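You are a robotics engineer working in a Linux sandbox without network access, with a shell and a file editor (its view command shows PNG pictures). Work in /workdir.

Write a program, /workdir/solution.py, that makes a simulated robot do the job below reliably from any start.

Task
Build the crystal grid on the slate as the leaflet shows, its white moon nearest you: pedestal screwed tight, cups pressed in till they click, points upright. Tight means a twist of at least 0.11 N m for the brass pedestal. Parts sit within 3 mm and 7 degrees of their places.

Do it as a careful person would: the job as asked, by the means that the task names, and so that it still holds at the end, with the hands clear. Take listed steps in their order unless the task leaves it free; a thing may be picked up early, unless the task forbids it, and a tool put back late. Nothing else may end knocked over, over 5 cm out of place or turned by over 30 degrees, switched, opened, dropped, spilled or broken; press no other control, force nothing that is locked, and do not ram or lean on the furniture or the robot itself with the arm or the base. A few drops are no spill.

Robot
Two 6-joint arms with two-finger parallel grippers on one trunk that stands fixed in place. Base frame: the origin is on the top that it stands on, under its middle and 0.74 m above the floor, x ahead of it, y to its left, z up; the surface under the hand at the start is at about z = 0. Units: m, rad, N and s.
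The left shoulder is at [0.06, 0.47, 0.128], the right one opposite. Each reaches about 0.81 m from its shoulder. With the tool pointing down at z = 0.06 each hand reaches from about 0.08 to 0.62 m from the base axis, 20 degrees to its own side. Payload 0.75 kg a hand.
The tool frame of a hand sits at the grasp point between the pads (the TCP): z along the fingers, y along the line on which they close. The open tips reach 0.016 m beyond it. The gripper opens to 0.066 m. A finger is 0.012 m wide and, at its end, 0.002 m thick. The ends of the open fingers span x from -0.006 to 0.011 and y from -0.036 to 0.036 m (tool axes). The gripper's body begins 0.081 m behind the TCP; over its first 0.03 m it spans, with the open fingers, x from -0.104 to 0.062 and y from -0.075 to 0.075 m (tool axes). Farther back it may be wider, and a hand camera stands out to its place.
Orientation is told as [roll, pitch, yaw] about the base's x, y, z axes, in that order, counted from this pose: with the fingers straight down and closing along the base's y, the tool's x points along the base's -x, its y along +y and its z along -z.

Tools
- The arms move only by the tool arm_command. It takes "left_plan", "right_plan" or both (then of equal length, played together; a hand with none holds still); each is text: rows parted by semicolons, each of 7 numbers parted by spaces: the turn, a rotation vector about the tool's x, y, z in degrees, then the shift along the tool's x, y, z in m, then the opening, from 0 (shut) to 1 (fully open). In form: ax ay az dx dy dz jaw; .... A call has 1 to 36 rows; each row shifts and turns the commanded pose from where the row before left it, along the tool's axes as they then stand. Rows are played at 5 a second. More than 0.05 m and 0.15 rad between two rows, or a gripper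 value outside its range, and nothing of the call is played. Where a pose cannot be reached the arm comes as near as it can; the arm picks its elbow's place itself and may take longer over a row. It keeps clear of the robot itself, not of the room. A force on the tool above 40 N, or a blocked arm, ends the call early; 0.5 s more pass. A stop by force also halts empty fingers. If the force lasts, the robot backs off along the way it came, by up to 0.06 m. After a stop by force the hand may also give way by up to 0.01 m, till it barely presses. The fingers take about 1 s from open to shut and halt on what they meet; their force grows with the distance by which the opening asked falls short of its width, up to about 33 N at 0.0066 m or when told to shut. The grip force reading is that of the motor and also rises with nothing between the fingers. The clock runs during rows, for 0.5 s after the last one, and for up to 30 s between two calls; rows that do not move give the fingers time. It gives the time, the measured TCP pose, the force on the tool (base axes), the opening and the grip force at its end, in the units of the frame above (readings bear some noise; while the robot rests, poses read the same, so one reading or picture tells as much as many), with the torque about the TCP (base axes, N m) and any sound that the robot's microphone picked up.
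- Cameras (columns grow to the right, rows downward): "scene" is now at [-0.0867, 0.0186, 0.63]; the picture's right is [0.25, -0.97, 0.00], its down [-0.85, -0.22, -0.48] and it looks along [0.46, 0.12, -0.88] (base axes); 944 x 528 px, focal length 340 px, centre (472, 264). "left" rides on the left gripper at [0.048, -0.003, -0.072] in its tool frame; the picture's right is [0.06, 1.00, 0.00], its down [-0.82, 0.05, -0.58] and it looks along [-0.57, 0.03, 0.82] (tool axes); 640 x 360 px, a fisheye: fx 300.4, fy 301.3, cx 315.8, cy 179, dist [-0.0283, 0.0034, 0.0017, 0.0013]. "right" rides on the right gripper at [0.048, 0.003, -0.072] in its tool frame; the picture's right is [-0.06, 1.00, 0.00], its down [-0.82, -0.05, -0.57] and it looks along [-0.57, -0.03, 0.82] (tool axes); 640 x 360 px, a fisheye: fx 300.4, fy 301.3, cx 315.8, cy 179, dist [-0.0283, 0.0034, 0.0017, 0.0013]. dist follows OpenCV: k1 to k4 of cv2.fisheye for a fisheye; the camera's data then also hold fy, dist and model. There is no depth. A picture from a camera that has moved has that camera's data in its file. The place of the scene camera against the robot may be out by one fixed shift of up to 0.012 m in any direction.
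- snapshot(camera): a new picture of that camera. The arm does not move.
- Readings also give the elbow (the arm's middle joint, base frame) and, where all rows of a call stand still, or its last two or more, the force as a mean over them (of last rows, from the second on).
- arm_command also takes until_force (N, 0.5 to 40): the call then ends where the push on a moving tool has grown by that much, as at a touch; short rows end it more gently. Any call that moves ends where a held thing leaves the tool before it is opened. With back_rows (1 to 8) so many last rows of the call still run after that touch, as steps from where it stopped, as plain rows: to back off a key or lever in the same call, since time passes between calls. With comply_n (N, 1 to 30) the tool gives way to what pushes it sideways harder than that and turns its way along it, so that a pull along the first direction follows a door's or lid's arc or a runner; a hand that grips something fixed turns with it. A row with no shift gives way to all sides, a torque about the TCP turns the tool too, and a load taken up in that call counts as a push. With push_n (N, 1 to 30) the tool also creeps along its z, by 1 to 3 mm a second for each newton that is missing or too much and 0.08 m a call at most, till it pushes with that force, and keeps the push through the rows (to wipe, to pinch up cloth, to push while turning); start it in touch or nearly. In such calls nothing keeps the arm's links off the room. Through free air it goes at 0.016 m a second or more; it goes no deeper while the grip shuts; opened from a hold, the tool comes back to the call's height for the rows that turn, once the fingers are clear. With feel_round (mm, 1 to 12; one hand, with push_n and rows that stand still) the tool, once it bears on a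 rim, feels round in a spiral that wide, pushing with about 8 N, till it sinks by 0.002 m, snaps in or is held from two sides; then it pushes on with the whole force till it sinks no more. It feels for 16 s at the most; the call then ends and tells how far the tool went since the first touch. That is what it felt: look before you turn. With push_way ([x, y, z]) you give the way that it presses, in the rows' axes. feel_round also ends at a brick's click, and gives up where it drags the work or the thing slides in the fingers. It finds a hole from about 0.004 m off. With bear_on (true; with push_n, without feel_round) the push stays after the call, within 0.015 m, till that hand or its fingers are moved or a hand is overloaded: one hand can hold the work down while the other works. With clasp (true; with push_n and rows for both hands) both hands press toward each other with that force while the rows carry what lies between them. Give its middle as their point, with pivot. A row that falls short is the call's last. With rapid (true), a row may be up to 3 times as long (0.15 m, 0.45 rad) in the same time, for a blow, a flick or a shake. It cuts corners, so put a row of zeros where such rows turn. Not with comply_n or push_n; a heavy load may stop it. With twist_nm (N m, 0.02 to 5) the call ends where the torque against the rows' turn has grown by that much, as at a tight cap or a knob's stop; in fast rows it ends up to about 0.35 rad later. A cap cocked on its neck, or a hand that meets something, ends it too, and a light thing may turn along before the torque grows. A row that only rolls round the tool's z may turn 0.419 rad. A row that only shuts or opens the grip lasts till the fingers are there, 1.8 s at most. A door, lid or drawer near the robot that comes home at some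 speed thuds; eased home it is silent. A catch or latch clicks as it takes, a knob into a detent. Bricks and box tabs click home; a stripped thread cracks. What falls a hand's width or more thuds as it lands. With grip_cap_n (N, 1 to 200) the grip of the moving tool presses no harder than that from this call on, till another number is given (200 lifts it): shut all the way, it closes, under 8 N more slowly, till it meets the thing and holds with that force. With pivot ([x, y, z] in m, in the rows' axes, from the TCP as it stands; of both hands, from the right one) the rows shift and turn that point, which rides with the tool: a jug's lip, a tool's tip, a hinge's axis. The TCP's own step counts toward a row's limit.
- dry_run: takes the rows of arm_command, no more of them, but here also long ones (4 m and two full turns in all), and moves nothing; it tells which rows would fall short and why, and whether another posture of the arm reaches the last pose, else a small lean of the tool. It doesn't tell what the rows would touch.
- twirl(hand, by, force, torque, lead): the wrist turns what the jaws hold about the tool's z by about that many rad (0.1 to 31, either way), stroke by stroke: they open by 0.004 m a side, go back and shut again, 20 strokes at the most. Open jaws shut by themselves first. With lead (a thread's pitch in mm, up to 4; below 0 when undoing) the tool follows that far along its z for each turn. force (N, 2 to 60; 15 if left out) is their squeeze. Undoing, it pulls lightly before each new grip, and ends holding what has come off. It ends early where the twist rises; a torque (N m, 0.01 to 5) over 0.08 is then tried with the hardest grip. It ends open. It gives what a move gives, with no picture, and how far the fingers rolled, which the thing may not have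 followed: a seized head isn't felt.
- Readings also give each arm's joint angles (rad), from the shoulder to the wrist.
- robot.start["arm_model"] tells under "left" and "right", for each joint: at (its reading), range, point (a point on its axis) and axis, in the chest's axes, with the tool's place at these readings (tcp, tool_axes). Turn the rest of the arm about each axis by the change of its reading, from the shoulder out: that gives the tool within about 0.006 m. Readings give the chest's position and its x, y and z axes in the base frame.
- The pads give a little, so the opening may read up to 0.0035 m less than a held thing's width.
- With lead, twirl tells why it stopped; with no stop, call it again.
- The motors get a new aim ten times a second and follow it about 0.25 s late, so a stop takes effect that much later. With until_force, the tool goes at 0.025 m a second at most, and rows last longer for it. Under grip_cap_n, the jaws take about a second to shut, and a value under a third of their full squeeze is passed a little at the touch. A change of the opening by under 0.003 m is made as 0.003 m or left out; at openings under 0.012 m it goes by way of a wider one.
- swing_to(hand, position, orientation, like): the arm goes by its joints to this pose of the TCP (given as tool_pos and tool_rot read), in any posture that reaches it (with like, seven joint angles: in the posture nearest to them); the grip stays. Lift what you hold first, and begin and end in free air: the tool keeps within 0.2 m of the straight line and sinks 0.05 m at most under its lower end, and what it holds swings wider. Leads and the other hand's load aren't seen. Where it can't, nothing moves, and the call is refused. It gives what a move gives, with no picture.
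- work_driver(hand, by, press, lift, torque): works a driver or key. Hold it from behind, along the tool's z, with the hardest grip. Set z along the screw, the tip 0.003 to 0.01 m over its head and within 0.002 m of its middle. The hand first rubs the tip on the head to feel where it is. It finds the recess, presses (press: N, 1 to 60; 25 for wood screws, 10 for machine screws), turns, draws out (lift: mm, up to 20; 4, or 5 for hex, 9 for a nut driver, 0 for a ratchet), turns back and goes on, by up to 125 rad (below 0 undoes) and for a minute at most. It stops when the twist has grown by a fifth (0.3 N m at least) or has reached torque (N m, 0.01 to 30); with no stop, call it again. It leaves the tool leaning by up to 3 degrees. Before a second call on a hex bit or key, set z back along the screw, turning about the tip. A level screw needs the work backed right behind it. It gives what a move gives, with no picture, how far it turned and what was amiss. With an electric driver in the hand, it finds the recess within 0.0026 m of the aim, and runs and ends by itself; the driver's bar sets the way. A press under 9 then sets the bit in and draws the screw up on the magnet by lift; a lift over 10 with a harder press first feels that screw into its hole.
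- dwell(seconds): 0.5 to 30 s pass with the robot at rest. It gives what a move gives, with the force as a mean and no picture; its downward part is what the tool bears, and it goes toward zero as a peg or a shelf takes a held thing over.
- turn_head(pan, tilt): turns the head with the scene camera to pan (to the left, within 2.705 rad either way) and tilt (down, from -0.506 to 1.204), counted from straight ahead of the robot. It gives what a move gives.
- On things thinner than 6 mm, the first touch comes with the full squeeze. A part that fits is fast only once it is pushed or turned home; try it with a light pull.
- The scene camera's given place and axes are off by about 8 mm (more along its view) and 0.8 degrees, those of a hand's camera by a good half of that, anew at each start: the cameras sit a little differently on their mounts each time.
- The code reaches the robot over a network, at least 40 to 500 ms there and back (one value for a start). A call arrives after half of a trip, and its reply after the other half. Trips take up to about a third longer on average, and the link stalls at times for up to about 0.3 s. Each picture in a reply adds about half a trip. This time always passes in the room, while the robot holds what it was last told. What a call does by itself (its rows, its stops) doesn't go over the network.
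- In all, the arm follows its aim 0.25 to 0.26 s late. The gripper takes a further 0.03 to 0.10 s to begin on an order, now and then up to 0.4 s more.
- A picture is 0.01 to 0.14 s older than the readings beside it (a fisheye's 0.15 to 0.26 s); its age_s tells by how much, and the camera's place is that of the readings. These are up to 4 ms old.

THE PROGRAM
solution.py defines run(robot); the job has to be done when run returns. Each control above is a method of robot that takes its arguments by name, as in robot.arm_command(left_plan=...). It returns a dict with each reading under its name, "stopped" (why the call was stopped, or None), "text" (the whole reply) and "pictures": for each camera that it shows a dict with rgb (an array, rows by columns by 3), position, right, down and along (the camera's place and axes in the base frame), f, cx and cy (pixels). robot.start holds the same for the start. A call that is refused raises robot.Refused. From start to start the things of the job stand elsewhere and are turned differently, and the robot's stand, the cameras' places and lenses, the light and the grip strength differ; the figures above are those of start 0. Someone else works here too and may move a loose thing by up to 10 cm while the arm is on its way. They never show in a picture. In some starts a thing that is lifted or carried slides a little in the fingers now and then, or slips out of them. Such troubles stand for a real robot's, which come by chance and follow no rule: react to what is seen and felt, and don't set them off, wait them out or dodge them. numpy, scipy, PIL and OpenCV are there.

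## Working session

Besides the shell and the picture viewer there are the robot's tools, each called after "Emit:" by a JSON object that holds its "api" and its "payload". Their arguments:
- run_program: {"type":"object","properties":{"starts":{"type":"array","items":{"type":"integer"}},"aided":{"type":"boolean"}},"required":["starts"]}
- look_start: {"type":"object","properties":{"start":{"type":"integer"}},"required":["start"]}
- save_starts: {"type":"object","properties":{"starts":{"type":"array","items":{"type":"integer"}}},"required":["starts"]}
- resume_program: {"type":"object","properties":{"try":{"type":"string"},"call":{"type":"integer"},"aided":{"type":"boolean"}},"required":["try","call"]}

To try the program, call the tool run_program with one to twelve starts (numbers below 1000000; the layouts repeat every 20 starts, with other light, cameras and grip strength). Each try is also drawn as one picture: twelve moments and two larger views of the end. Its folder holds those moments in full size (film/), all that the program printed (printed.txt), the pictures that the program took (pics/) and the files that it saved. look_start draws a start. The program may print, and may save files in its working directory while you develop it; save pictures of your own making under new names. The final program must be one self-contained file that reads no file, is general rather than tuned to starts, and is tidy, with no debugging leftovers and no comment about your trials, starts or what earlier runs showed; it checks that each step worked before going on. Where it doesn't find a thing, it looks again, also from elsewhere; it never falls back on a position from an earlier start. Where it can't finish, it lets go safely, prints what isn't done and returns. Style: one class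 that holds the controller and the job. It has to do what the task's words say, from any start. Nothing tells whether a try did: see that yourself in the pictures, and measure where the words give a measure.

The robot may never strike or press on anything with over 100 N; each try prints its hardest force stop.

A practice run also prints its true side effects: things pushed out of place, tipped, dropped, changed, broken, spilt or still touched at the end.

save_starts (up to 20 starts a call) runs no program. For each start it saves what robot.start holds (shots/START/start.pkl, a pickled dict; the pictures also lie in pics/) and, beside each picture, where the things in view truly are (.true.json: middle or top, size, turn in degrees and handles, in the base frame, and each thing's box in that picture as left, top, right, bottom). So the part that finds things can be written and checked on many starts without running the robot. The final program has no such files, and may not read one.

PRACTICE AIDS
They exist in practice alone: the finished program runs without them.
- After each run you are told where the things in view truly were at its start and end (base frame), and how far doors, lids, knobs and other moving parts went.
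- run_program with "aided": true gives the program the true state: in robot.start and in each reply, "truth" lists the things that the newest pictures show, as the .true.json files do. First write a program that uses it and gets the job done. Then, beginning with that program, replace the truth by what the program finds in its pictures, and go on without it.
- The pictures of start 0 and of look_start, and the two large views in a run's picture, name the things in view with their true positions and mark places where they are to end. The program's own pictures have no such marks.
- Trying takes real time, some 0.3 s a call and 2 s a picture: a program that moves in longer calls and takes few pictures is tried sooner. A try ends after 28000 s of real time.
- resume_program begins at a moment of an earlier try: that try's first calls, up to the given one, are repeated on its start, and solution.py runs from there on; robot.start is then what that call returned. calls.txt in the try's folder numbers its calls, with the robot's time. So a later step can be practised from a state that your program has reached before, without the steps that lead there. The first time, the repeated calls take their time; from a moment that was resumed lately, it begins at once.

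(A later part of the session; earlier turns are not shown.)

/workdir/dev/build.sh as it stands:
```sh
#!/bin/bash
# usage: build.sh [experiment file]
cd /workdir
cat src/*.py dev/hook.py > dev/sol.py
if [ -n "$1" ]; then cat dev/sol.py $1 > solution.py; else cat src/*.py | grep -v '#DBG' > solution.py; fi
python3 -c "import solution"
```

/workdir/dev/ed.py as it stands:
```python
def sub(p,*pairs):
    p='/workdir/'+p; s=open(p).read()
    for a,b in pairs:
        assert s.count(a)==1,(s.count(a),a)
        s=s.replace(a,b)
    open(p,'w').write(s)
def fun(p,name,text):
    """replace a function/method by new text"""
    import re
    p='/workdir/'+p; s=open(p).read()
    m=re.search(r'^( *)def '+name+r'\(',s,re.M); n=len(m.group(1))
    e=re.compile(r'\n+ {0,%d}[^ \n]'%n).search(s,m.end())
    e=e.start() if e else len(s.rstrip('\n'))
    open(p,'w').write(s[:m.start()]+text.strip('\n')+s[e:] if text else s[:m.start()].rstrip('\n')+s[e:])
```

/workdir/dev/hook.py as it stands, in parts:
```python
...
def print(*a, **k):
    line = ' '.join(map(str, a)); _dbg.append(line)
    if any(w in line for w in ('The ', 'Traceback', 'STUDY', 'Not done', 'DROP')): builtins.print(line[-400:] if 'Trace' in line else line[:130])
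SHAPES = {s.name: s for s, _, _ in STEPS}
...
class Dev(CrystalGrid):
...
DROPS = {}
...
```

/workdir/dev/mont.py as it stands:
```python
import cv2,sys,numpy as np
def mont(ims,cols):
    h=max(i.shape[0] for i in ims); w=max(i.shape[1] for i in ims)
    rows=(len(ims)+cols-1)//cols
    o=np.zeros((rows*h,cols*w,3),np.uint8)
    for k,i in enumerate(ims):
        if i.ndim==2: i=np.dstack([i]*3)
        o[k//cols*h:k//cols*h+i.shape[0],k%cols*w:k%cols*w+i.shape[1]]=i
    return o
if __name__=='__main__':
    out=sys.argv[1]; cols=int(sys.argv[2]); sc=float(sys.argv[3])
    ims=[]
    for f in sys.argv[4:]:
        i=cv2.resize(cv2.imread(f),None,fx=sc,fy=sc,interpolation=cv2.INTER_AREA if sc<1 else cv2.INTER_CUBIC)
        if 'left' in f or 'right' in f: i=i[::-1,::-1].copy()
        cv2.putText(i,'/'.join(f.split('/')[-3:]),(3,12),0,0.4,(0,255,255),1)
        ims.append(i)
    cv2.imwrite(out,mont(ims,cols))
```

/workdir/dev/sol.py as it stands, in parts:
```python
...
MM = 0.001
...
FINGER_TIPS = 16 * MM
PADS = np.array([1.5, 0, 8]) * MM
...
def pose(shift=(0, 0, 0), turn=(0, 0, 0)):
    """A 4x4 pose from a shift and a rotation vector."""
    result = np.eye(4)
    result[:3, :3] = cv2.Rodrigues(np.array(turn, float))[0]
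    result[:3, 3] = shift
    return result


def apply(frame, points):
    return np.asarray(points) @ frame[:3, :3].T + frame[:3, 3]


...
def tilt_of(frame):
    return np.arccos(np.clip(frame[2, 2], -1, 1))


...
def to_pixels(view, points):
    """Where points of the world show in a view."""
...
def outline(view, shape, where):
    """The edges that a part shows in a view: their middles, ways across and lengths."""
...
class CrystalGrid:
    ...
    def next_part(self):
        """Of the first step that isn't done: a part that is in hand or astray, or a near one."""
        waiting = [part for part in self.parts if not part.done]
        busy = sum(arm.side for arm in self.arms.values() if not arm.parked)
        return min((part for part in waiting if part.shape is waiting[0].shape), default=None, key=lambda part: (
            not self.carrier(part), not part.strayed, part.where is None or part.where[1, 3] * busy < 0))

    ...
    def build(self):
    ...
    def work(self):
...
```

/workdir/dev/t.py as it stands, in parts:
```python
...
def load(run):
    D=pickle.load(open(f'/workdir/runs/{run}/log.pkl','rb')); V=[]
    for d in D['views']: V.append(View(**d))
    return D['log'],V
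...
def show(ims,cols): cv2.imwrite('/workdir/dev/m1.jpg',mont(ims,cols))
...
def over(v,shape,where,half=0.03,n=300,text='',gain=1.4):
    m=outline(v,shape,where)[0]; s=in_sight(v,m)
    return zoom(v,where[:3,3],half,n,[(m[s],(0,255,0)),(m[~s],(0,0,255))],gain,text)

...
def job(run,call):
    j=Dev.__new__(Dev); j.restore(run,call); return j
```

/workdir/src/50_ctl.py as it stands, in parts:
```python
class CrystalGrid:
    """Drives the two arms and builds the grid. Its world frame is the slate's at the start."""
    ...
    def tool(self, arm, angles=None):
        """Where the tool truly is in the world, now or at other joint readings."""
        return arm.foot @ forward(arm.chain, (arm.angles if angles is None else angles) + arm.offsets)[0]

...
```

```bash
cd /workdir && cut -c1-260 runs/018_start0/dbg.txt; cat > dev/f3.py <<'E'
from t import *
run=sys.argv[1]; a,b=map(int,sys.argv[2:4]); whats=sys.argv[4].split(',') if len(sys.argv)>4 else None
L,V=load(run); ims=[]
for v in V:
    w=getattr(v,'what','')
    if a<=v.call<=b and (whats is None or w in whats):
        s=SHAPES[v.part.split()[1]] if getattr(v,'part',None) else None
        im=np.clip(v.rgb*1.3,0,255).astype(np.uint8)[...,::-1].copy()
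        if hasattr(v,'where'):
            for p in to_pixels(v,outline(v,s,v.where)[0]): cv2.circle(im,tuple((p*16).astype(int)),8,(0,255,0),-1,cv2.LINE_AA,4)
        im=cv2.resize(im,(640,360)); cv2.putText(im,f'{v.call} {v.name} {w}',(3,14),0,0.5,(0,255,255),1); ims.append(im)
show(ims,3 if len(ims)>4 else 2); print(len(ims))
E
cd dev; python3 f3.py 018_start0 320 400
```

```text
== pink point 320
  choose 0.10 of 0.10 lean 0 yaw -19
  far  [ 3.8 -2.3  0.   0.   0.1 33.7] 0.57 0.91
  choose 0.00 of 0.00 lean 0 yaw 0
  grip pitch 0 cost 0.00
  near [ 0.2 -0.1 -0.3  0.1 -0.3 -0.4] 0.62
 325   442s at grasp [-0.4  0.4  1.3 -0.1  0.   0.3] F [0.9, 1.1, 1.6] 0.0 w 37.4 0.0
 326   444s gripped [ 0.2 -0.6  0.1 -0.2 -0.1 -0.1] F [1.2, 0.9, 3.9] 0.04 w 18.7 33.3
  choose 0.02 of 0.02 lean 0 yaw -4
DROP pink point 0.30 327
The pink point: it slipped out of the right hand.
== pink point 329
  slate [ 0.2 -0.7 -0.1  0.1 -0.2 -0. ] 889
  spot pink point [  80.  -310.    13.5] 56 0.72
== pink point 333
  choose 0.00 of 0.00 lean 0 yaw 0
  choose 0.03 of 0.03 lean 0 yaw -6
  choose 0.02 of 0.02 lean 0 yaw -3
  STUDY pink point [  88.7 -316.9   -7.3] tilt 88 0.72 0.99
  choose 2.98 of 3.37 lean 2 yaw 92
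  grip pitch 90 cost 2.42
  near [-0.4 -0.2  0.9  0.6  0.4  0.2] 0.70
 345   495s at grasp [-0.6 -0.4 -0.9 -0.1  0.2  0. ] F [0.2, -0.8, -3.1] -0.01 w 32.0 0.1
 346   497s gripped [-0.4 -0.3 -0.6 -0.1  0.2  0. ] F [-0.8, -0.6, 0.1] -0.02 w 21.8 33.0
  held [-19.5   0.   -7.4] -> [-0.2 -0.1  0.4  0.2  0.7 -0.4] 0.63 | [-0.2 -0.1  0.6  0.1  0.1 -0.5] 0.64 w 21.8 
  handover cost 0.00 pitch 89 0 [ 1. -0. -0.]
  meeting 34 (np.float64(7.893731410274221), array([1. , 0.1, 1.8, 0.9, 0.9, 1.7]), array([ 1.3, -0.1,  1.8, -0.1,  0.7, -1.4]))
  held [-19.4  -0.1  -7.7] -> [-0.2  0.   0.4  0.1 -0.3  0. ] 0.67 | [-0.3  0.   0.7  0.1 -0.9  0. ] 0.68 w 21.5 
  offered [-1.2  1.5 -1.  -1.1  0.6  0.2] 0.42
  near [ 0.5  1.7  2.8 -0.1 -0.2 -0.9] 0.39
 360   519s at grasp [-0.4  0.4  0.2  0.2  0.3  0.2] F [-0.9, 1.9, -0.9] -0.01 w 32.0 0.0
 361   520s gripped [-0.6 -0.3  0.5 -0.1  0.2  0. ] F [-0.7, 0.3, 2.1] -0.12 w 18.7 32.9
  choose 0.08 of 0.08 lean 0 yaw 4
  held [ -2.2   0.  -12.3] -> [-0.7  0.1  1.6 -0.3  0.3  0.1] 0.53 | [-1.2  0.1  2.6 -0.4  0.8  0.1] 0.53 w 18.7 
  slate [-0.1 -0.6 -0.2 -0.1 -0.1  0. ] 1746
 370   534s lined up [ 0.1 -0.5 13.8 -0.2  0.2 -0.2] F [0.8, -0.6, 0.1] -0.06 w 18.7 33.2
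 371   535s sink [-0.  -0.1 10.1 -0.2  0.1  0. ] F [0.1, -1.5, 2.0] -0.08 w 18.7 33.0
 372   536s sink [ 0.1 -0.3  6.2 -0.1  0.1 -0. ] F [0.2, -0.3, 1.0] -0.09 w 18.7 32.7
 373   538s sink [ 0.1 -0.4  2.8 -0.1  0.1  0.1] F [1.0, -0.9, 2.6] 0.0 w 18.7 33.0
  slate [ 0.1 -0.9 -0.1 -0.1 -0.   0.1] 1919
  PUT [ 0.2 -0.2  0.1  0.9  0.4 -0.2] 0.54 0.80
  slate [ 0.1 -0.7 -0.   0.2 -0.1 -0. ] 838
16
```

View /workdir/dev/m1.jpg

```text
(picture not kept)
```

```bash
cd /workdir/dev && cat > f4.py <<'E'
from t import *
L,V=load('018_start0'); ims=[]
def plane(v,T,fn,us,ws,k=6):
    Uu,Ww=np.meshgrid(np.arange(us[0],us[1],1/k),np.arange(ws[0],ws[1],1/k))
    P=apply(T,np.stack(fn(Uu,Ww),-1)*MM); uv=to_pixels(v,P).astype(np.float32)
    im=(np.clip(cv2.remap(v.rgb,uv[...,0],uv[...,1],cv2.INTER_CUBIC)/200,0,1)**0.5*255).astype(np.uint8)[...,::-1].copy()
    im[::4,::10*k]=(0,255,0); im[::10*k,::4]=(0,255,0); im[-ws[0]*k,:]=255; im[:,-us[0]*k]=255
    return im
v=[v for v in V if v.call==363][0]; j=job('018_start0',363); T=j.tool(j.arms['left'])
e=apply(inv(T),v.pose[:3,3])/MM; print(e)
ims.append(plane(v,T,lambda u,w:(u,0*u+np.sign(e[1])*(11+0.15*(16-w)),w),(-50,50),(-110,30)))
for c in (356,354):
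    v=[v for v in V if v.call==c][0]; j=job('018_start0',c); T=j.tool(j.arms['right'])
    e=apply(inv(T),v.pose[:3,3])/MM; print(e)
    ims.append(plane(v,T,lambda u,w:(0*u+6+np.minimum(0.4*(16-w),22),u,w),(-50,50),(-110,30)))
show(ims,3)
E
python3 f4.py
```

```text
[  1.3  80.8 -15.3]
[142.6  49.   11.7]
[186.   49.2 -32.1]
```

View /workdir/dev/m1.jpg

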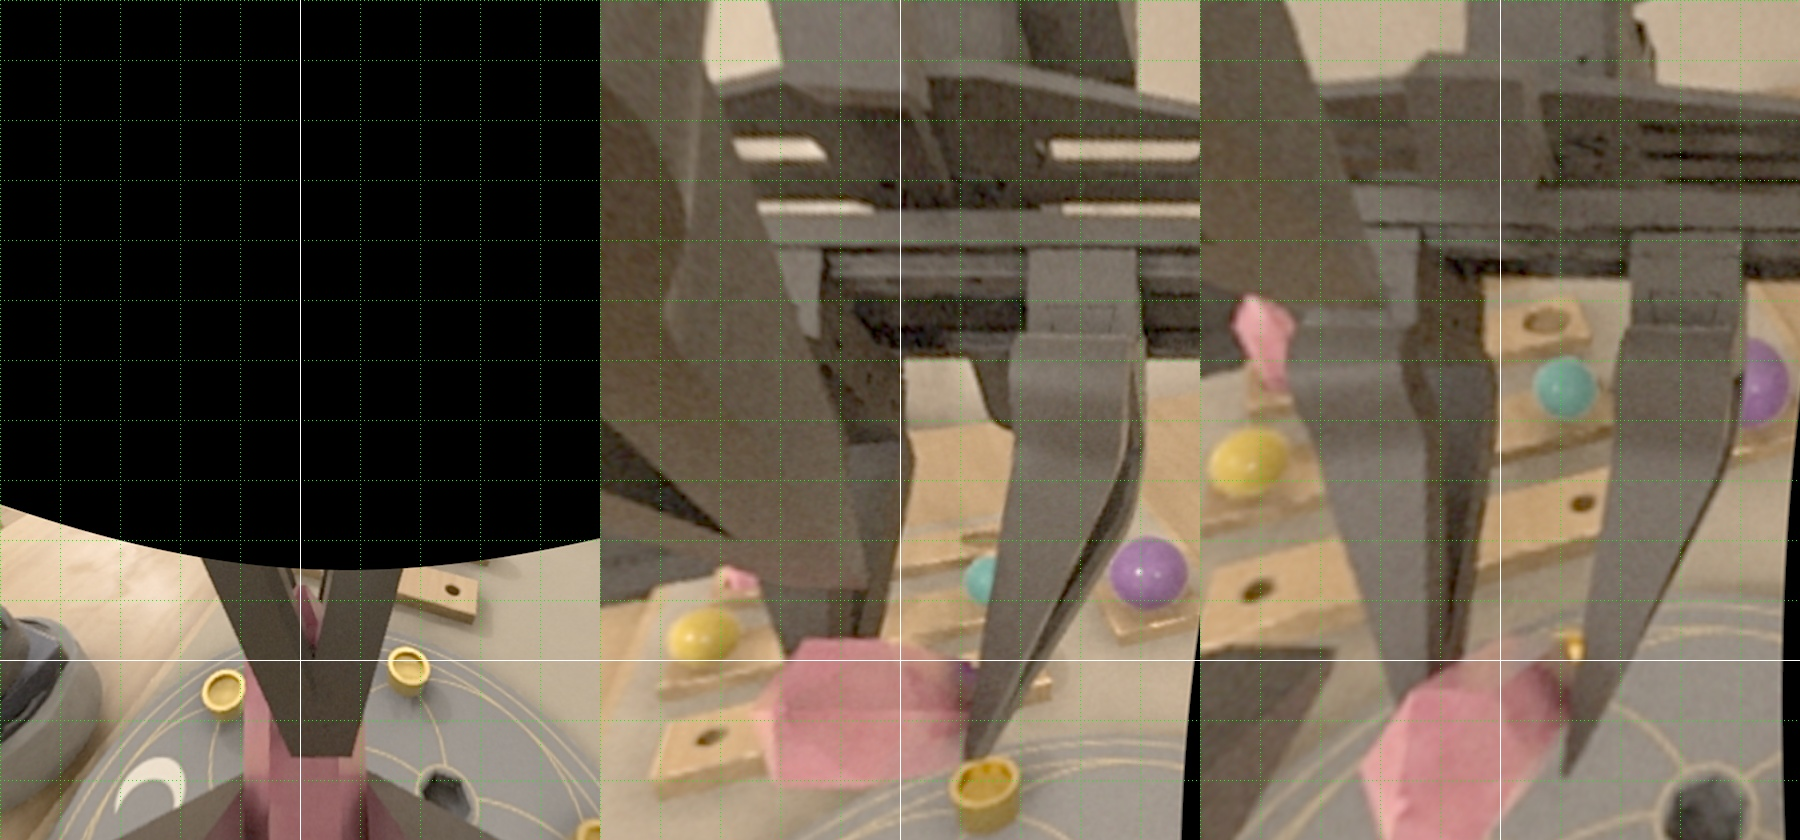

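```bash
cd /workdir/dev && cat > f5.py <<'E'
from ed import *
fun('src/40_hand.py','hand_balls','''
def hand_balls(opening):
    """Balls (x, y, z, radius) that fill the gripper and its wedge-like fingers, in the tool's frame."""
    balls = [(x, y, -96, 20) for x in range(-90, 51, 20) for y in range(-60, 61, 20)]
    balls += [(52, y, -82, 22) for y in (-10, 10)]
    for back in np.r_[1:14:2, 17:34:4, 40:89:8]:
        radius = min(1 + 0.23 * back, 13.5)
        balls += [(PADS[0] / MM + x, side * (opening / MM / 2 + radius), FINGER_TIPS / MM - back, radius)
                  for x in np.linspace(-1, 1, 5) * (5 + 0.2 * back) for side in (-1, 1)]
    return np.array(balls) * MM
''')
E
python3 f5.py; cat > x2.py <<'E'
def experiment(j):
    rng = np.random.default_rng(int(abs(j.readings['left_tool_pos'][0]) * 1e4) + int(j.readings['pictures']['scene']['rgb'].sum()))
    for p in j.parts:
        if rng.random() < 0.5: DROPS.setdefault(p.name, []).append(rng.uniform(0, 0.9))
    def give_up(s):
        p = s.next_part(); CrystalGrid.give_up(s); s.parts = [q for q in s.parts if q is not p]; s.work()
    Dev.give_up = give_up
    j.build()
E
sed -i "s/('The ', 'Traceback', 'STUDY', 'Not done', 'DROP')/('Traceback', 'Not done', 'Getting')/" hook.py
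cd .. && dev/build.sh dev/x2.py
```

```text
(no output)
```

Emit:
{"api": "run_program", "payload": {"starts": [1,2,3,4], "aided": true}}

```text
start 1: the program ran to its end; ended at 4432 s after 2234 calls; force stops 2, the hardest at 45 N; side effects: grid crown on the floor; picture: runs/019_start1/film.png
truly, at the start (base frame, m): amethyst ball middle [0.323, -0.23, 0.036], turned 90.0 degrees; red stone ball middle [0.176, -0.265, 0.03], turned 90.0 degrees; milky quartz point middle [0.118, 0.34, 0.039], turned 98.0 degrees; orange stone ball middle [0.176, 0.265, 0.03], turned 90.0 degrees; pink calcite point middle [0.183, 0.34, 0.039], turned 115.0 degrees; yellow stone ball middle [0.108, -0.265, 0.03], turned 90.0 degrees; milky quartz point middle [0.248, 0.34, 0.039], turned 132.0 degrees; green stone ball middle [0.108, 0.265, 0.03], turned 90.0 degrees; pink calcite point middle [0.118, -0.34, 0.039], turned 149.0 degrees; teal stone ball middle [0.244, -0.265, 0.03], turned 90.0 degrees; milky quartz point middle [0.183, -0.34, 0.039], turned 166.0 degrees; blue stone ball middle [0.244, 0.265, 0.03], turned 90.0 degrees; pink calcite point middle [0.248, -0.34, 0.039], turned -177.0 degrees; brass pedestal middle [0.323, 0.23, 0.037], turned 90.0 degrees; brass cup middle [0.118, 0.195, 0.025], turned 90.0 degrees; brass cup middle [0.178, 0.195, 0.025], turned 90.0 degrees
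truly, at the end (base frame, m): red stone ball middle [0.125, 0.054, 0.039], turned -38.0 degrees; milky quartz point middle [0.157, 0.0, 0.042], turned -150.0 degrees; orange stone ball middle [0.218, 0.108, 0.039], turned 128.0 degrees; pink calcite point middle [0.199, 0.297, 0.037], turned 106.0 degrees; yellow stone ball middle [0.312, 0.054, 0.039], turned 85.0 degrees; milky quartz point middle [0.249, 0.053, 0.042], turned -90.0 degrees; green stone ball middle [0.312, -0.054, 0.052], turned 109.0 degrees; pink calcite point middle [0.209, -0.154, 0.019], turned 83.0 degrees; teal stone ball middle [0.218, -0.108, 0.052], turned 104.0 degrees; milky quartz point middle [0.25, -0.054, 0.042], turned -30.0 degrees; blue stone ball middle [0.125, -0.054, 0.053], turned 75.0 degrees; pink calcite point middle [0.28, 0.0, 0.042], turned 147.0 degrees; brass pedestal middle [0.188, -0.025, 0.04], turned -65.0 degrees; brass cup middle [-0.123, 0.355, 0.012], turned -74.0 degrees; brass cup middle [0.193, 0.161, 0.02], turned -28.0 degrees; brass cup middle [0.256, 0.147, 0.019], turned -115.0 degrees
Not done: brass pedestal, brass cup, brass cup, brass cup, brass cup, brass cup, brass cup, pink point, white point, pink point, w
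Not done: brass cup, brass cup, brass cup, brass cup, brass cup, brass cup, pink point, white point, pink point, white point, pink
Not done: brass cup, brass cup, brass cup, brass cup, brass cup, pink point, white point, pink point, white point, pink point, whi
Not done: brass cup, brass cup, brass cup, brass cup, pink point, white point, pink point, white point, pink point, white point, y
Not done: brass cup, brass cup, brass cup, pink point, white point, pink point, white point, pink point, white point, yellow ball,
Not done: pink point, white point, pink point, white point, yellow ball, orange ball, red ball, blue ball, teal ball, green ball, 
Not done: pink point, white point, white point, yellow ball, orange ball, red ball, blue ball, teal ball, green ball, purple ameth
Not done: yellow ball, orange ball, red ball, blue ball, teal ball, green ball, purple amethyst
Not done: yellow ball, purple amethyst
Not done: purple amethyst

start 2: the program ran to its end; ended at 1365 s after 861 calls; force stops 0; side effects: none; picture: runs/019_start2/film.png
truly, at the start (base frame, m): amethyst ball middle [0.323, -0.23, 0.036], turned 90.0 degrees; red stone ball middle [0.176, -0.265, 0.03], turned 90.0 degrees; milky quartz point middle [0.118, 0.34, 0.039], turned 98.0 degrees; orange stone ball middle [0.176, 0.265, 0.03], turned 90.0 degrees; pink calcite point middle [0.183, 0.34, 0.039], turned 115.0 degrees; yellow stone ball middle [0.108, -0.265, 0.03], turned 90.0 degrees; milky quartz point middle [0.248, 0.34, 0.039], turned 132.0 degrees; green stone ball middle [0.108, 0.265, 0.03], turned 90.0 degrees; pink calcite point middle [0.118, -0.34, 0.039], turned 149.0 degrees; teal stone ball middle [0.244, -0.265, 0.03], turned 90.0 degrees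; milky quartz point middle [0.183, -0.34, 0.039], turned 166.0 degrees; blue stone ball middle [0.244, 0.265, 0.03], turned 90.0 degrees; pink calcite point middle [0.248, -0.34, 0.039], turned -177.0 degrees; brass pedestal middle [0.323, 0.23, 0.037], turned 90.0 degrees; brass cup middle [0.118, 0.195, 0.025], turned 90.0 degrees; brass cup middle [0.178, 0.195, 0.025], turned 90.0 degrees
truly, at the end (base frame, m): amethyst ball middle [0.218, 0.0, 0.097], turned 120.0 degrees; red stone ball middle [0.125, 0.053, 0.052], turned 120.0 degrees; milky quartz point middle [0.157, -0.001, 0.042], turned 30.0 degrees; orange stone ball middle [0.218, 0.108, 0.052], turned -57.0 degrees; pink calcite point middle [0.188, 0.053, 0.042], turned 90.0 degrees; yellow stone ball middle [0.312, 0.054, 0.052], turned 75.0 degrees; milky quartz point middle [0.25, 0.054, 0.042], turned 30.0 degrees; green stone ball middle [0.312, -0.054, 0.052], turned 11.0 degrees; pink calcite point middle [0.188, -0.054, 0.042], turned 150.0 degrees; teal stone ball middle [0.218, -0.108, 0.052], turned 106.0 degrees; milky quartz point middle [0.249, -0.054, 0.042], turned 90.0 degrees; blue stone ball middle [0.125, -0.055, 0.052], turned -49.0 degrees; pink calcite point middle [0.115, -0.002, 0.053], turned 149.0 degrees; brass pedestal middle [0.218, 0.0, 0.053], turned 59.0 degrees; brass cup middle [0.125, 0.053, 0.028], turned 90.0 degrees; brass cup middle [0.218, 0.108, 0.028], turned 46.0 degrees
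Not done: pink point, white point, pink point, white point, pink point, white point, yellow ball, orange ball, red ball, blue ball

start 3: the program ran to its end; ended at 1835 s after 1213 calls; force stops 0; side effects: none; picture: runs/019_start3/film.png
truly, at the start (base frame, m): amethyst ball middle [0.323, -0.23, 0.036], turned 90.0 degrees; red stone ball middle [0.176, -0.265, 0.03], turned 90.0 degrees; milky quartz point middle [0.118, 0.34, 0.039], turned 98.0 degrees; orange stone ball middle [0.176, 0.265, 0.03], turned 90.0 degrees; pink calcite point middle [0.183, 0.34, 0.039], turned 115.0 degrees; yellow stone ball middle [0.108, -0.265, 0.03], turned 90.0 degrees; milky quartz point middle [0.248, 0.34, 0.039], turned 132.0 degrees; green stone ball middle [0.108, 0.265, 0.03], turned 90.0 degrees; pink calcite point middle [0.118, -0.34, 0.039], turned 149.0 degrees; teal stone ball middle [0.244, -0.265, 0.03], turned 90.0 degrees; milky quartz point middle [0.183, -0.34, 0.039], turned 166.0 degrees; blue stone ball middle [0.244, 0.265, 0.03], turned 90.0 degrees; pink calcite point middle [0.248, -0.34, 0.039], turned -177.0 degrees; brass pedestal middle [0.323, 0.23, 0.037], turned 90.0 degrees; brass cup middle [0.118, 0.195, 0.025], turned 90.0 degrees; brass cup middle [0.178, 0.195, 0.025], turned 90.0 degrees
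truly, at the end (base frame, m): amethyst ball middle [0.218, -0.001, 0.097], turned -162.0 degrees; red stone ball middle [0.125, 0.053, 0.052], turned 119.0 degrees; milky quartz point middle [0.156, 0.0, 0.042], turned 151.0 degrees; orange stone ball middle [0.218, 0.107, 0.052], turned 90.0 degrees; pink calcite point middle [0.187, 0.054, 0.042], turned 90.0 degrees; yellow stone ball middle [0.312, 0.053, 0.039], turned 13.0 degrees; milky quartz point middle [0.046, -0.027, 0.01], turned 13.0 degrees; green stone ball middle [0.312, -0.055, 0.052], turned -39.0 degrees; pink calcite point middle [0.187, -0.054, 0.042], turned 150.0 degrees; teal stone ball middle [0.218, -0.109, 0.052], turned 128.0 degrees; milky quartz point middle [0.249, -0.054, 0.042], turned -150.0 degrees; blue stone ball middle [0.125, -0.055, 0.052], turned 45.0 degrees; pink calcite point middle [0.156, -0.03, 0.035], turned 14.0 degrees; brass pedestal middle [0.218, -0.001, 0.053], turned 45.0 degrees; brass cup middle [0.125, 0.053, 0.028], turned 90.0 degrees; brass cup middle [0.218, 0.107, 0.028], turned 90.0 degrees
Not done: brass cup, brass cup, brass cup, brass cup, brass cup, brass cup, pink point, white point, pink point, white point, pink
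Not done: pink point, white point, pink point, white point, pink point, white point, yellow ball, orange ball, red ball, blue ball
Not done: white point, pink point, white point, pink point, white point, yellow ball, orange ball, red ball, blue ball, teal ball,

start 4: the program ran to its end; ended at 1285 s after 868 calls; force stops 0; side effects: none; picture: runs/019_start4/film.png
truly, at the start (base frame, m): amethyst ball middle [0.323, -0.23, 0.036], turned 90.0 degrees; red stone ball middle [0.176, -0.265, 0.03], turned 90.0 degrees; milky quartz point middle [0.118, 0.34, 0.039], turned 98.0 degrees; orange stone ball middle [0.176, 0.265, 0.03], turned 90.0 degrees; pink calcite point middle [0.183, 0.34, 0.039], turned 115.0 degrees; yellow stone ball middle [0.108, -0.265, 0.03], turned 90.0 degrees; milky quartz point middle [0.248, 0.34, 0.039], turned 132.0 degrees; green stone ball middle [0.108, 0.265, 0.03], turned 90.0 degrees; pink calcite point middle [0.118, -0.34, 0.039], turned 149.0 degrees; teal stone ball middle [0.244, -0.265, 0.03], turned 90.0 degrees; milky quartz point middle [0.183, -0.34, 0.039], turned 166.0 degrees; blue stone ball middle [0.244, 0.265, 0.03], turned 90.0 degrees; pink calcite point middle [0.248, -0.34, 0.039], turned -177.0 degrees; brass pedestal middle [0.323, 0.23, 0.037], turned 90.0 degrees; brass cup middle [0.118, 0.195, 0.025], turned 90.0 degrees; brass cup middle [0.178, 0.195, 0.025], turned 90.0 degrees
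truly, at the end (base frame, m): amethyst ball middle [0.218, -0.001, 0.097], turned 120.0 degrees; red stone ball middle [0.125, 0.053, 0.052], turned 89.0 degrees; milky quartz point middle [0.156, -0.001, 0.042], turned 30.0 degrees; orange stone ball middle [0.218, 0.107, 0.052], turned 101.0 degrees; pink calcite point middle [0.188, 0.053, 0.042], turned 89.0 degrees; yellow stone ball middle [0.312, 0.053, 0.052], turned -35.0 degrees; milky quartz point middle [0.249, 0.053, 0.042], turned 89.0 degrees; green stone ball middle [0.312, -0.055, 0.052], turned 105.0 degrees; pink calcite point middle [0.187, -0.054, 0.042], turned 150.0 degrees; teal stone ball middle [0.218, -0.109, 0.052], turned 162.0 degrees; milky quartz point middle [0.25, -0.054, 0.042], turned -150.0 degrees; blue stone ball middle [0.125, -0.055, 0.052], turned 44.0 degrees; pink calcite point middle [0.109, -0.028, 0.035], turned 151.0 degrees; brass pedestal middle [0.218, -0.001, 0.053], turned 60.0 degrees; brass cup middle [0.218, 0.107, 0.028], turned 90.0 degrees; brass cup middle [0.312, 0.053, 0.028], turned 106.0 degrees
Not done: pink point, white point, pink point, white point, pink point, white point, yellow ball, orange ball, red ball, blue ball
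```

```bash
cd /workdir; cat > dev/sum.sh <<'E'
#!/bin/bash
for r in "$@"; do echo "#### $r"; grep -E "^(DROP|The |Getting|Clearing|Not done|Trace)|STUDY|SLID|handover|gone|stopped|STOP" /workdir/runs/$r/dbg.txt | sed -E 's/^(Not done).*/\1/; s/ +/ /g; s/^ held.*\| //; s/(handover cost [0-9.]+ pitch [0-9]+ [0-9]+).*/\1/' | cut -c1-110 | uniq -c | sed -E 's/^ +1 //'; done
E
chmod +x dev/sum.sh; dev/sum.sh 019_start2 019_start4 019_start3; dev/sum.sh 019_start1 | head -50
```

```text
#### 019_start2
[ 0.3 0. 2.1 0.2 -0.2 -0. ] 0.57 w 31.3 SLID
DROP brass cup 0.04 199
The brass cup: it slipped out of the left hand.
 STUDY brass cup [ 20.4 195.3 -0.5] tilt 1 0.66 0.90
DROP brass cup 0.33 235
The brass cup: it slipped out of the left hand.
 STUDY brass cup [-34.7 184.5 8.9] tilt 1 0.65 0.81
DROP pink point 0.20 368
The pink point: it slipped out of the right hand.
 STUDY pink point [ 41.5 -329.1 7.7] tilt 180 0.62 0.73
 handover cost 0.00 pitch 180 0
The pink point: swing_to was refused: it found no way there; nothing moved.
 handover cost 0.00 pitch 180 0
The pink point: swing_to was refused: it found no way there; nothing moved.
 handover cost 0.00 pitch 180 0
The pink point: swing_to was refused: it found no way there; nothing moved.
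 handover cost 0.00 pitch 180 0
The pink point: swing_to was refused: it found no way there; nothing moved.
 handover cost 0.00 pitch 180 0
The pink point: swing_to was refused: it found no way there; nothing moved.
 handover cost 0.00 pitch 179 0
The pink point: swing_to was refused: it found no way there; nothing moved.
 handover cost 0.00 pitch 179 0
The pink point: swing_to was refused: it found no way there; nothing moved.
 handover cost 0.00 pitch 179 0
The pink point: swing_to was refused: it found no way there; nothing moved.
 handover cost 0.00 pitch 179 0
The pink point: swing_to was refused: it found no way there; nothing moved.
Not done
DROP white point 0.53 474
The white point: it slipped out of the left hand.
 STUDY white point [ 88. 209.9 -6.5] tilt 89 0.71 0.96
 handover cost 0.00 pitch 92 0
DROP white point 0.22 562
The white point: it slipped out of the right hand.
 STUDY white point [ -11.3 -331.4 3.6] tilt 90 0.69 0.77
 handover cost 0.00 pitch 101 0
DROP orange ball 0.76 664
The orange ball: it slipped out of the left hand.
 STUDY orange ball [ -9.8 158.6 -0.9] tilt 1 0.83 0.98
DROP blue ball 0.33 699
The blue ball: it slipped out of the left hand.
 STUDY blue ball [105.6 232. -1.8] tilt 1 0.86 0.99
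DROP green ball 0.70 736
The green ball: it slipped out of the left hand.
 STUDY green ball [ 66.1 -46.5 15.6] tilt 2 0.68 0.91
[-0.1 0.1 -4.2 -0. -6.1 -0. ] 0.62 w 41.4 SLID
#### 019_start4
DROP brass cup 0.28 204
The brass cup: it slipped out of the left hand.
 STUDY brass cup [ 41.2 157.6 -4.3] tilt 1 0.77 0.87
DROP brass cup 0.86 247
The brass cup: it slipped out of the left hand.
 STUDY brass cup [ 0.2 107.6 4.1] tilt 0 0.77 0.78
DROP brass cup 0.00 289
The brass cup: it slipped out of the left hand.
 STUDY brass cup [-99.7 195.4 -0.5] tilt 2 0.73 0.91
 [338] arm_command ['stopped in row 3 (right hand): the held thing left the tool; the commanded pose is now th
The brass cup: it slipped out of the right hand.
 STUDY brass cup [-100.7 -195.3 -0.1] tilt 1 0.79 0.65
DROP brass cup 0.81 354
The brass cup: it slipped out of the right hand.
 STUDY brass cup [-93.2 -54.4 4.2] tilt 1 0.77 0.75
DROP pink point 0.19 442
The pink point: it slipped out of the right hand.
 STUDY pink point [ 41.5 -327.9 8.2] tilt 180 0.63 0.71
 handover cost 0.00 pitch 180 0
The pink point: swing_to was refused: it found no way there; nothing moved.
 handover cost 0.00 pitch 180 0
The pink point: swing_to was refused: it found no way there; nothing moved.
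 handover cost 0.00 pitch 180 0
The pink point: swing_to was refused: it found no way there; nothing moved.
 handover cost 0.00 pitch 180 0
The pink point: swing_to was refused: it found no way there; nothing moved.
 handover cost 0.00 pitch 180 0
The pink point: swing_to was refused: it found no way there; nothing moved.
 handover cost 0.00 pitch 180 0
The pink point: swing_to was refused: it found no way there; nothing moved.
 handover cost 0.00 pitch 180 0
The pink point: swing_to was refused: it found no way there; nothing moved.
 handover cost 0.00 pitch 180 0
The pink point: swing_to was refused: it found no way there; nothing moved.
 handover cost 0.00 pitch 180 0
The pink point: swing_to was refused: it found no way there; nothing moved.
Not done
DROP yellow ball 0.80 669
The yellow ball: it slipped out of the right hand.
 STUDY yellow ball [62. 0.6 9.1] tilt 1 0.88 0.71
DROP red ball 0.50 707
The red ball: it slipped out of the right hand.
 STUDY red ball [-38.6 -80.1 15.7] tilt 1 0.80 0.71
DROP teal ball 0.53 741
The teal ball: it slipped out of the right hand.
 STUDY teal ball [ 46.1 -157.4 -0.8] tilt 0 0.87 1.00
DROP orange ball 0.29 778
The orange ball: it slipped out of the left hand.
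 STUDY orange ball [-23.3 231.4 -1.7] tilt 1 0.82 0.98
#### 019_start3
DROP brass cup 0.54 203
The brass cup: it slipped out of the left hand.
 STUDY brass cup [102.1 129.6 -3.9] tilt 179 0.61 0.87
 handover cost 0.00 pitch 179 0
The brass cup: swing_to was refused: it found no way there; nothing moved.
 handover cost 0.00 pitch 178 0
The brass cup: swing_to was refused: it found no way there; nothing moved.
 handover cost 0.00 pitch 178 0
The brass cup: swing_to was refused: it found no way there; nothing moved.
 handover cost 0.00 pitch 178 0
The brass cup: swing_to was refused: it found no way there; nothing moved.
 handover cost 0.00 pitch 178 0
The brass cup: swing_to was refused: it found no way there; nothing moved.
 handover cost 0.00 pitch 178 0
The brass cup: swing_to was refused: it found no way there; nothing moved.
 handover cost 0.00 pitch 178 0
The brass cup: swing_to was refused: it found no way there; nothing moved.
 handover cost 0.00 pitch 178 0
The brass cup: swing_to was refused: it found no way there; nothing moved.
 handover cost 0.00 pitch 178 0
The brass cup: swing_to was refused: it found no way there; nothing moved.
Not done
DROP brass cup 0.05 309
The brass cup: it slipped out of the left hand.
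 STUDY brass cup [-40.2 194.2 -0.5] tilt 0 0.66 0.93
DROP pink point 0.52 435
The pink point: it slipped out of the right hand.
 STUDY pink point [ 91.6 -179.7 -1.7] tilt 180 0.62 0.63
 handover cost 0.00 pitch 180 0
The pink point: swing_to was refused: it found no way there; nothing moved.
 handover cost 0.00 pitch 180 0
The pink point: swing_to was refused: it found no way there; nothing moved.
 handover cost 0.00 pitch 180 0
The pink point: swing_to was refused: it found no way there; nothing moved.
 handover cost 0.00 pitch 180 0
The pink point: swing_to was refused: it found no way there; nothing moved.
 handover cost 0.00 pitch 180 0
The pink point: swing_to was refused: it found no way there; nothing moved.
 handover cost 0.00 pitch 179 0
The pink point: swing_to was refused: it found no way there; nothing moved.
 handover cost 0.00 pitch 179 0
The pink point: swing_to was refused: it found no way there; nothing moved.
 handover cost 0.00 pitch 179 0
The pink point: swing_to was refused: it found no way there; nothing moved.
 handover cost 0.00 pitch 179 0
The pink point: swing_to was refused: it found no way there; nothing moved.
Not done
DROP white point 0.55 540
The white point: it slipped out of the left hand.
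 STUDY white point [ 63.3 175.2 -1.9] tilt 180 0.69 0.85
 handover cost 0.00 pitch 180 0
The white point: swing_to was refused: it found no way there; nothing moved.
 handover cost 0.00 pitch 179 0
The white point: swing_to was refused: it found no way there; nothing moved.
 handover cost 0.00 pitch 179 0
The white point: swing_to was refused: it found no way there; nothing moved.
 handover cost 0.00 pitch 179 0
The white point: swing_to was refused: it found no way there; nothing moved.
 handover cost 0.00 pitch 180 0
The white point: swing_to was refused: it found no way there; nothing moved.
 handover cost 0.00 pitch 180 0
The white point: swing_to was refused: it found no way there; nothing moved.
 handover cost 0.00 pitch 180 0
The white point: swing_to was refused: it found no way there; nothing moved.
 handover cost 0.00 pitch 180 0
The white point: swing_to was refused: it found no way there; nothing moved.
 handover cost 0.00 pitch 180 0
The white point: swing_to was refused: it found no way there; nothing moved.
Not done
DROP white point 0.48 672
The white point: it slipped out of the left hand.
 STUDY white point [-67.5 142.2 -6.1] tilt 90 0.68 0.89
 handover cost 0.00 pitch 90 0
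The yellow ball: it is not seen in its seat.
 STUDY yellow ball [93.7 53.6 14.2] tilt 1 0.89 0.94
The yellow ball: it is not seen in its seat.
 STUDY yellow ball [94.6 56. 8.7] tilt 1 0.87 0.76
The yellow ball: it is not seen in its seat.
 STUDY yellow ball [93.4 53.5 13.9] tilt 1 0.90 0.98
The yellow ball: it is not seen in its seat.
 STUDY yellow ball [93.7 53.5 14.5] tilt 1 0.89 0.95
The yellow ball: it is not seen in its seat.
 STUDY yellow ball [94.5 55.9 9.3] tilt 0 0.88 0.77
The yellow ball: it is not seen in its seat.
 gone yellow ball
 STUDY yellow ball [182.6 310.6 -8.9] tilt 1 0.80 0.93
The yellow ball: it is not seen in its seat.
 STUDY yellow ball [93.5 53.6 14.5] tilt 1 0.90 0.98
The yellow ball: it is not seen in its seat.
 gone yellow ball
 STUDY yellow ball [ 65.9 118.7 13.8] tilt 2 0.85 0.60
The yellow ball: it is not seen in its seat.
 STUDY yellow ball [93.4 53.7 14.2] tilt 1 0.88 0.96
DROP green ball 0.41 1069
The green ball: it slipped out of the left hand.
 STUDY green ball [-140. 109.1 -3. ] tilt 0 0.78 0.99
DROP teal ball 0.11 1122
The teal ball: it slipped out of the right hand.
 STUDY teal ball [ 25.4 -265.5 4.9] tilt 1 0.89 0.97
DROP purple amethyst 0.79 1157
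The purple amethyst: it slipped out of the right hand.
 STUDY purple amethyst [174.8 62.7 -7.1] tilt 2 0.71 0.54
#### 019_start1
DROP brass pedestal 0.65 46
The brass pedestal: it slipped out of the left hand.
 STUDY brass pedestal [28.3 35. 15.3] tilt 86 0.52 0.48
 handover cost 0.00 pitch 96 0
The brass pedestal: the right arm does not reach there.
 STUDY brass pedestal [-0. -0.2 30.7] tilt 0 0.70 0.55
The brass pedestal: the right arm does not reach there.
 STUDY brass pedestal [ 0.1 -0.3 30.4] tilt 0 0.71 0.54
The brass pedestal: the right arm does not reach there.
 STUDY brass pedestal [ 0. -0.2 30.6] tilt 0 0.72 0.60
The brass pedestal: the right arm does not reach there.
 STUDY brass pedestal [-0.2 0.2 30.7] tilt 0 0.75 0.73
The brass pedestal: the fingers missed it.
 STUDY brass pedestal [-0.1 -0.1 30.8] tilt 0 0.73 0.74
The brass pedestal: the fingers missed it.
 STUDY brass pedestal [ 0.2 -0.3 30.5] tilt 0 0.70 0.54
The brass pedestal: the right arm does not reach there.
 STUDY brass pedestal [ 0. -0.1 30.5] tilt 0 0.74 0.80
The brass pedestal: the fingers missed it.
 STUDY brass pedestal [ 0.1 -0.5 30.6] tilt 0 0.70 0.55
The brass pedestal: the right arm does not reach there.
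Not done
DROP brass cup 0.56 215
The brass cup: it slipped out of the left hand.
 STUDY brass cup [ 0.1 -3.3 15.9] tilt 167 0.28 0.73
The brass cup: it is not where it was seen.
 STUDY brass cup [ 1.8 -1.1 40.5] tilt 6 0.43 0.98
The brass cup: the fingers missed it.
 STUDY brass cup [-0.6 -3.1 61. ] tilt 144 0.48 0.85
The brass cup: the fingers missed it.
 STUDY brass cup [ 1.7 2.9 51.2] tilt 40 0.48 0.77
The brass cup: the fingers missed it.
 STUDY brass cup [ 1. 2.4 52.1] tilt 33 0.50 0.77
The brass cup: the fingers missed it.
 STUDY brass cup [ 0.1 0.8 46.5] tilt 7 0.52 1.00
The brass cup: the fingers missed it.
 STUDY brass cup [ 1. -1. 44.3] tilt 10 0.54 1.00
The brass cup: the fingers missed it.
 STUDY brass cup [ 2. -4.1 41.2] tilt 30 0.50 1.00
The brass cup: the fingers missed it.
 STUDY brass cup [-0.1 -2.8 60.1] tilt 144 0.50 0.79
The brass cup: the fingers missed it.
Not done
DROP brass cup 0.57 364
The brass cup: it slipped out of the left hand.
 STUDY brass cup [-0.7 -2.4 12.8] tilt 163 0.28 0.70
The brass cup: it is not where it was seen.
 STUDY brass cup [ 1.7 -1.7 40. ] tilt 4 0.42 1.00
The brass cup: the fingers missed it.
```

```bash
cd /workdir && grep -A16 "DROP pink point 0.20" runs/019_start2/dbg.txt | cut -c1-200;  grep -A40 "DROP pink point 0.20" runs/019_start2/dbg.txt | tail -24| cut -c1-200; grep -A48 "DROP brass pedestal" runs/019_start1/dbg.txt | cut -c1-200; cd dev; python3 - <<'E'
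from t import *
j=job('019_start2',380)
print(j.arms['left'].chain.limits*10, j.arms['left'].chain.axes*10, j.arms['left'].chain.points*1000)
ims=[]
for run in ('019_start2','019_start3','019_start4','019_start1'):
    L,V=load(run); n=0
    for v in V:
        if getattr(v,'what','')=='study' and 'ball' not in v.part and tilt_of(v.where)>0.3 and n<3:
            ims.append(over(v,SHAPES[v.part.split()[1]],v.where,0.05,360,f'{run} {v.call} {v.part}')); n+=1
show(ims,5)
E
```

```text
DROP pink point 0.20 368
The pink point: it slipped out of the right hand.
== pink point 370
  slate [ 0.4 -0.6  0.   0.2 -0.1  0. ] 1133
  spot pink point [  46.  -334.    13.5] 56 0.94
== pink point 374
  choose 0.01 of 0.01 lean 0 yaw -3
  choose 0.05 of 0.05 lean 0 yaw 10
  choose 0.02 of 0.02 lean 0 yaw -3
  STUDY pink point [  41.5 -329.1    7.7] tilt 180 0.62 0.73
  choose 0.88 of 0.88 lean 0 yaw -2
  grip pitch 180 cost 0.86
  near [ 0.  -0.1  0.1  0.1  0.  -0.2] 0.70
 384   570s at grasp [-0.2  0.4  0.2  0.   0.1  0.1] F [-0.3, -0.3, 1.0] -0.06 w 32.0 0.0
 385   571s gripped [-0.1  0.5  0.2  0.2  0.1  0.1] F [-0.1, -0.6, 2.2] -0.04 w 18.9 29.8
  held [ -1.7   0.  -26.2] -> [-0.1 -0.2 -0.6  0.3  0.4  0. ] 0.49 | [-0.2 -0.3 -0.2  0.2  0.7  0. ] 0.49 w 18.9 
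  handover cost 0.00 pitch 180 0 [ 0. -0.  1.]
  meeting 68 (np.float64(7.023452453274901), array([ 1. ,  0.1,  2.4, -0.6, -1. ,  1.4]), array([ 1. ,  0.2,  2.6, -0.6, -1.3,  2.3]))
The pink point: swing_to was refused: it found no way there; nothing moved.
== pink point 393
== pink point 394
  held [ -1.7  -0.2 -25.6] -> [ 0.1  0.  -0.1  0.1 -0.1  0.1] 0.47 | [ 0.1  0.  -0.1  0.1 -0.1  0.1] 0.47 w 18.9 
  handover cost 0.00 pitch 180 0 [ 0. -0.  1.]
  meeting 68 (np.float64(7.028318529700291), array([ 1. ,  0.1,  2.4, -0.6, -1. ,  1.4]), array([ 1. ,  0.2,  2.6, -0.6, -1.3,  2.3]))
The pink point: swing_to was refused: it found no way there; nothing moved.
== pink point 401
== pink point 402
  held [ -1.8  -0.2 -25.4] -> [ 0.1  0.1 -0.1  0.  -0.1  0.1] 0.46 | [-0.2  0.   0.5 -0.   0.3  0.1] 0.45 w 18.9 
  handover cost 0.00 pitch 180 0 [ 0. -0.  1.]
  meeting 68 (np.float64(7.034277169479962), array([ 1. ,  0.1,  2.4, -0.6, -1. ,  1.4]), array([ 1. ,  0.2,  2.6, -0.6, -1.3,  2.3]))
The pink point: swing_to was refused: it found no way there; nothing moved.
== pink point 409
== pink point 410
  held [ -1.9  -0.1 -25.3] -> [0.1 0.1 0.1 0.  0.  0.1] 0.49 | [0.1 0.1 0.1 0.  0.  0.1] 0.49 w 18.9 
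  handover cost 0.00 pitch 180 0 [ 0. -0.  1.]
  meeting 68 (np.float64(7.0339669698928615), array([ 1. ,  0.1,  2.4, -0.6, -1. ,  1.4]), array([ 1. ,  0.2,  2.6, -0.6, -1.3,  2.3]))
The pink point: swing_to was refused: it found no way there; nothing moved.
== pink point 417
== pink point 418
  held [ -1.9  -0.  -25.5] -> [-0.  -0.   0.   0.  -0.   0.1] 0.51 | [-0.  -0.   0.   0.  -0.   0.1] 0.51 w 18.9 
  handover cost 0.00 pitch 180 0 [ 0. -0.  1.]
DROP brass pedestal 0.65 46
The brass pedestal: it slipped out of the left hand.
== brass pedestal 48
  slate [ 0.  0. -0. -0. -0. -0.] 1430
  spot brass pedestal [28. 36. 11.] 56 0.40
== brass pedestal 52
  choose 0.00 of 0.00 lean 0 yaw -1
  choose 0.00 of 0.00 lean 0 yaw -0
  choose 0.04 of 0.04 lean 0 yaw 7
  STUDY brass pedestal [28.3 35.  15.3] tilt 86 0.52 0.48
  choose 2.03 of 2.03 lean 10 yaw -63
  grip pitch 96 cost 1.18
  near [ 0.   0.1 -0.3  0.1 -0.2 -0.2] 0.51
  66   129s at grasp [-0.6  0.1  0.2  0.1  0.1 -0.1] F [-1.3, -0.3, -0.6] -0.02 w 28.1 0.1
  67   130s gripped [-0.4 -0.2  0.3 -0.   0.   0. ] F [0.7, -2.1, -0.1] -0.01 w 15.1 21.4
  held [ 0.   0.  -8.5] -> [-0.1  0.  -0.5  0.   0.1  0.3] 0.47 | [-0.4  0.1  1.  -0.   2.6  0. ] 0.48 w 15.1 
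  handover cost 0.00 pitch 96 0 [-1.  -0.   0.1]
  meeting 38 (np.float64(9.05485607570185), array([ 1. ,  0.1,  1.9,  1. ,  0.8, -0.9]), array([0.8, 0. , 1.8, 0.9, 1.1, 2.1]))
  held [ 0.1  0.  -8. ] -> [-0.  -0.  -0.1  0.   0.2  0.4] 0.45 | [-0.   0.   0.3  0.   0.1  0.2] 0.47 w 15.1 
  offered [-0.6 -0.2 -0.7 -0.2  0.1  0.2] 0.62
  near [ 0.2  0.2  0.2  0.  -0.   0.1] 0.66
  80   147s at grasp [ 0.1  0.1  0.8  0.  -0.1 -0. ] F [-1.3, -1.9, -1.7] -0.03 w 46.1 0.0
  81   148s gripped [ 0.1  0.2  1.2 -0.   0.1  0.1] F [-0.3, -1.3, -0.3] -0.1 w 31.7 20.7
  choose 0.16 of 0.16 lean 0 yaw 4
  held [ -0.5   0.  -24.6] -> [ 0.7  0.1 -0.2 -0.  -0.1 -0. ] 0.67 | [ 0.7  0.1 -0.2 -0.  -0.1 -0. ] 0.67 w 31.7 
  slate [ 0.  -0.2 -0.  -0.1 -0.   0.1] 2875
  96   165s lined up [-1.7 -1.  12.1 -0.3  0.3  0.1] F [-1.6, -3.2, -0.2] 0.06 w 31.7 21.1
  97   166s sink [-0.9 -0.5  8.6  0.  -0.   0.1] F [0.4, 0.3, 0.4] 0.08 w 31.7 21.4
  98   167s sink [-0.5 -0.3  5.7  0.  -0.   0.1] F [0.4, -0.2, 0.0] 0.01 w 31.7 21.2
  99   168s sink [-0.4 -0.1  3.1  0.1 -0.1 -0. ] F [-0.8, -0.5, 3.2] 0.05 w 31.7 21.4
  slate [ 0.1  0.1 -0.2  0.1 -0.  -0. ] 3125
The brass pedestal: the right arm does not reach there.
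== brass pedestal 103
  slate [ 0.  -0.1 -0.  -0.  -0.  -0. ] 1418
== brass pedestal 107
  choose 0.01 of 0.01 lean 0 yaw -2
  choose 0.02 of 0.02 lean 0 yaw -4
  choose 0.02 of 0.02 lean 0 yaw 4
  STUDY brass pedestal [-0.  -0.2 30.7] tilt 0 0.70 0.55
  slate [-0.2 -0.4  0.  -0.1  0.  -0.1] 2919
The brass pedestal: the right arm does not reach there.
== brass pedestal 115
  slate [ 0.  -0.1  0.  -0.1 -0.1 -0. ] 1412
== brass pedestal 119
  choose 0.01 of 0.01 lean 0 yaw -2
  choose 0.02 of 0.02 lean 0 yaw -4
  choose 0.02 of 0.02 lean 0 yaw 4
  STUDY brass pedestal [ 0.1 -0.3 30.4] tilt 0 0.71 0.54
  slate [-0.3 -0.1 -0.1 -0.1  0.1 -0. ] 2926
[[-30.5  30.5]
 [-18.2  12.2]
 [  0.3  31.1]
 [-30.5  30.5]
 [-18.3  22. ]
 [-30.5  30.5]] [[  0.    0.  -10. ]
 [  8.2   5.7   0. ]
 [  8.2   5.7   0. ]
 [ -5.5   7.9  -2.8]
 [  8.2   5.7  -0. ]
 [  0.1  -0.2  10. ]] [[ 59.9 470.   79.9]
 [ 59.9 470.  127.9]
 [187.9 284.4 334.7]
 [297.  126.4 390.4]
 [351.5  47.3 418.3]
 [350.1  49.3 313.6]]
```

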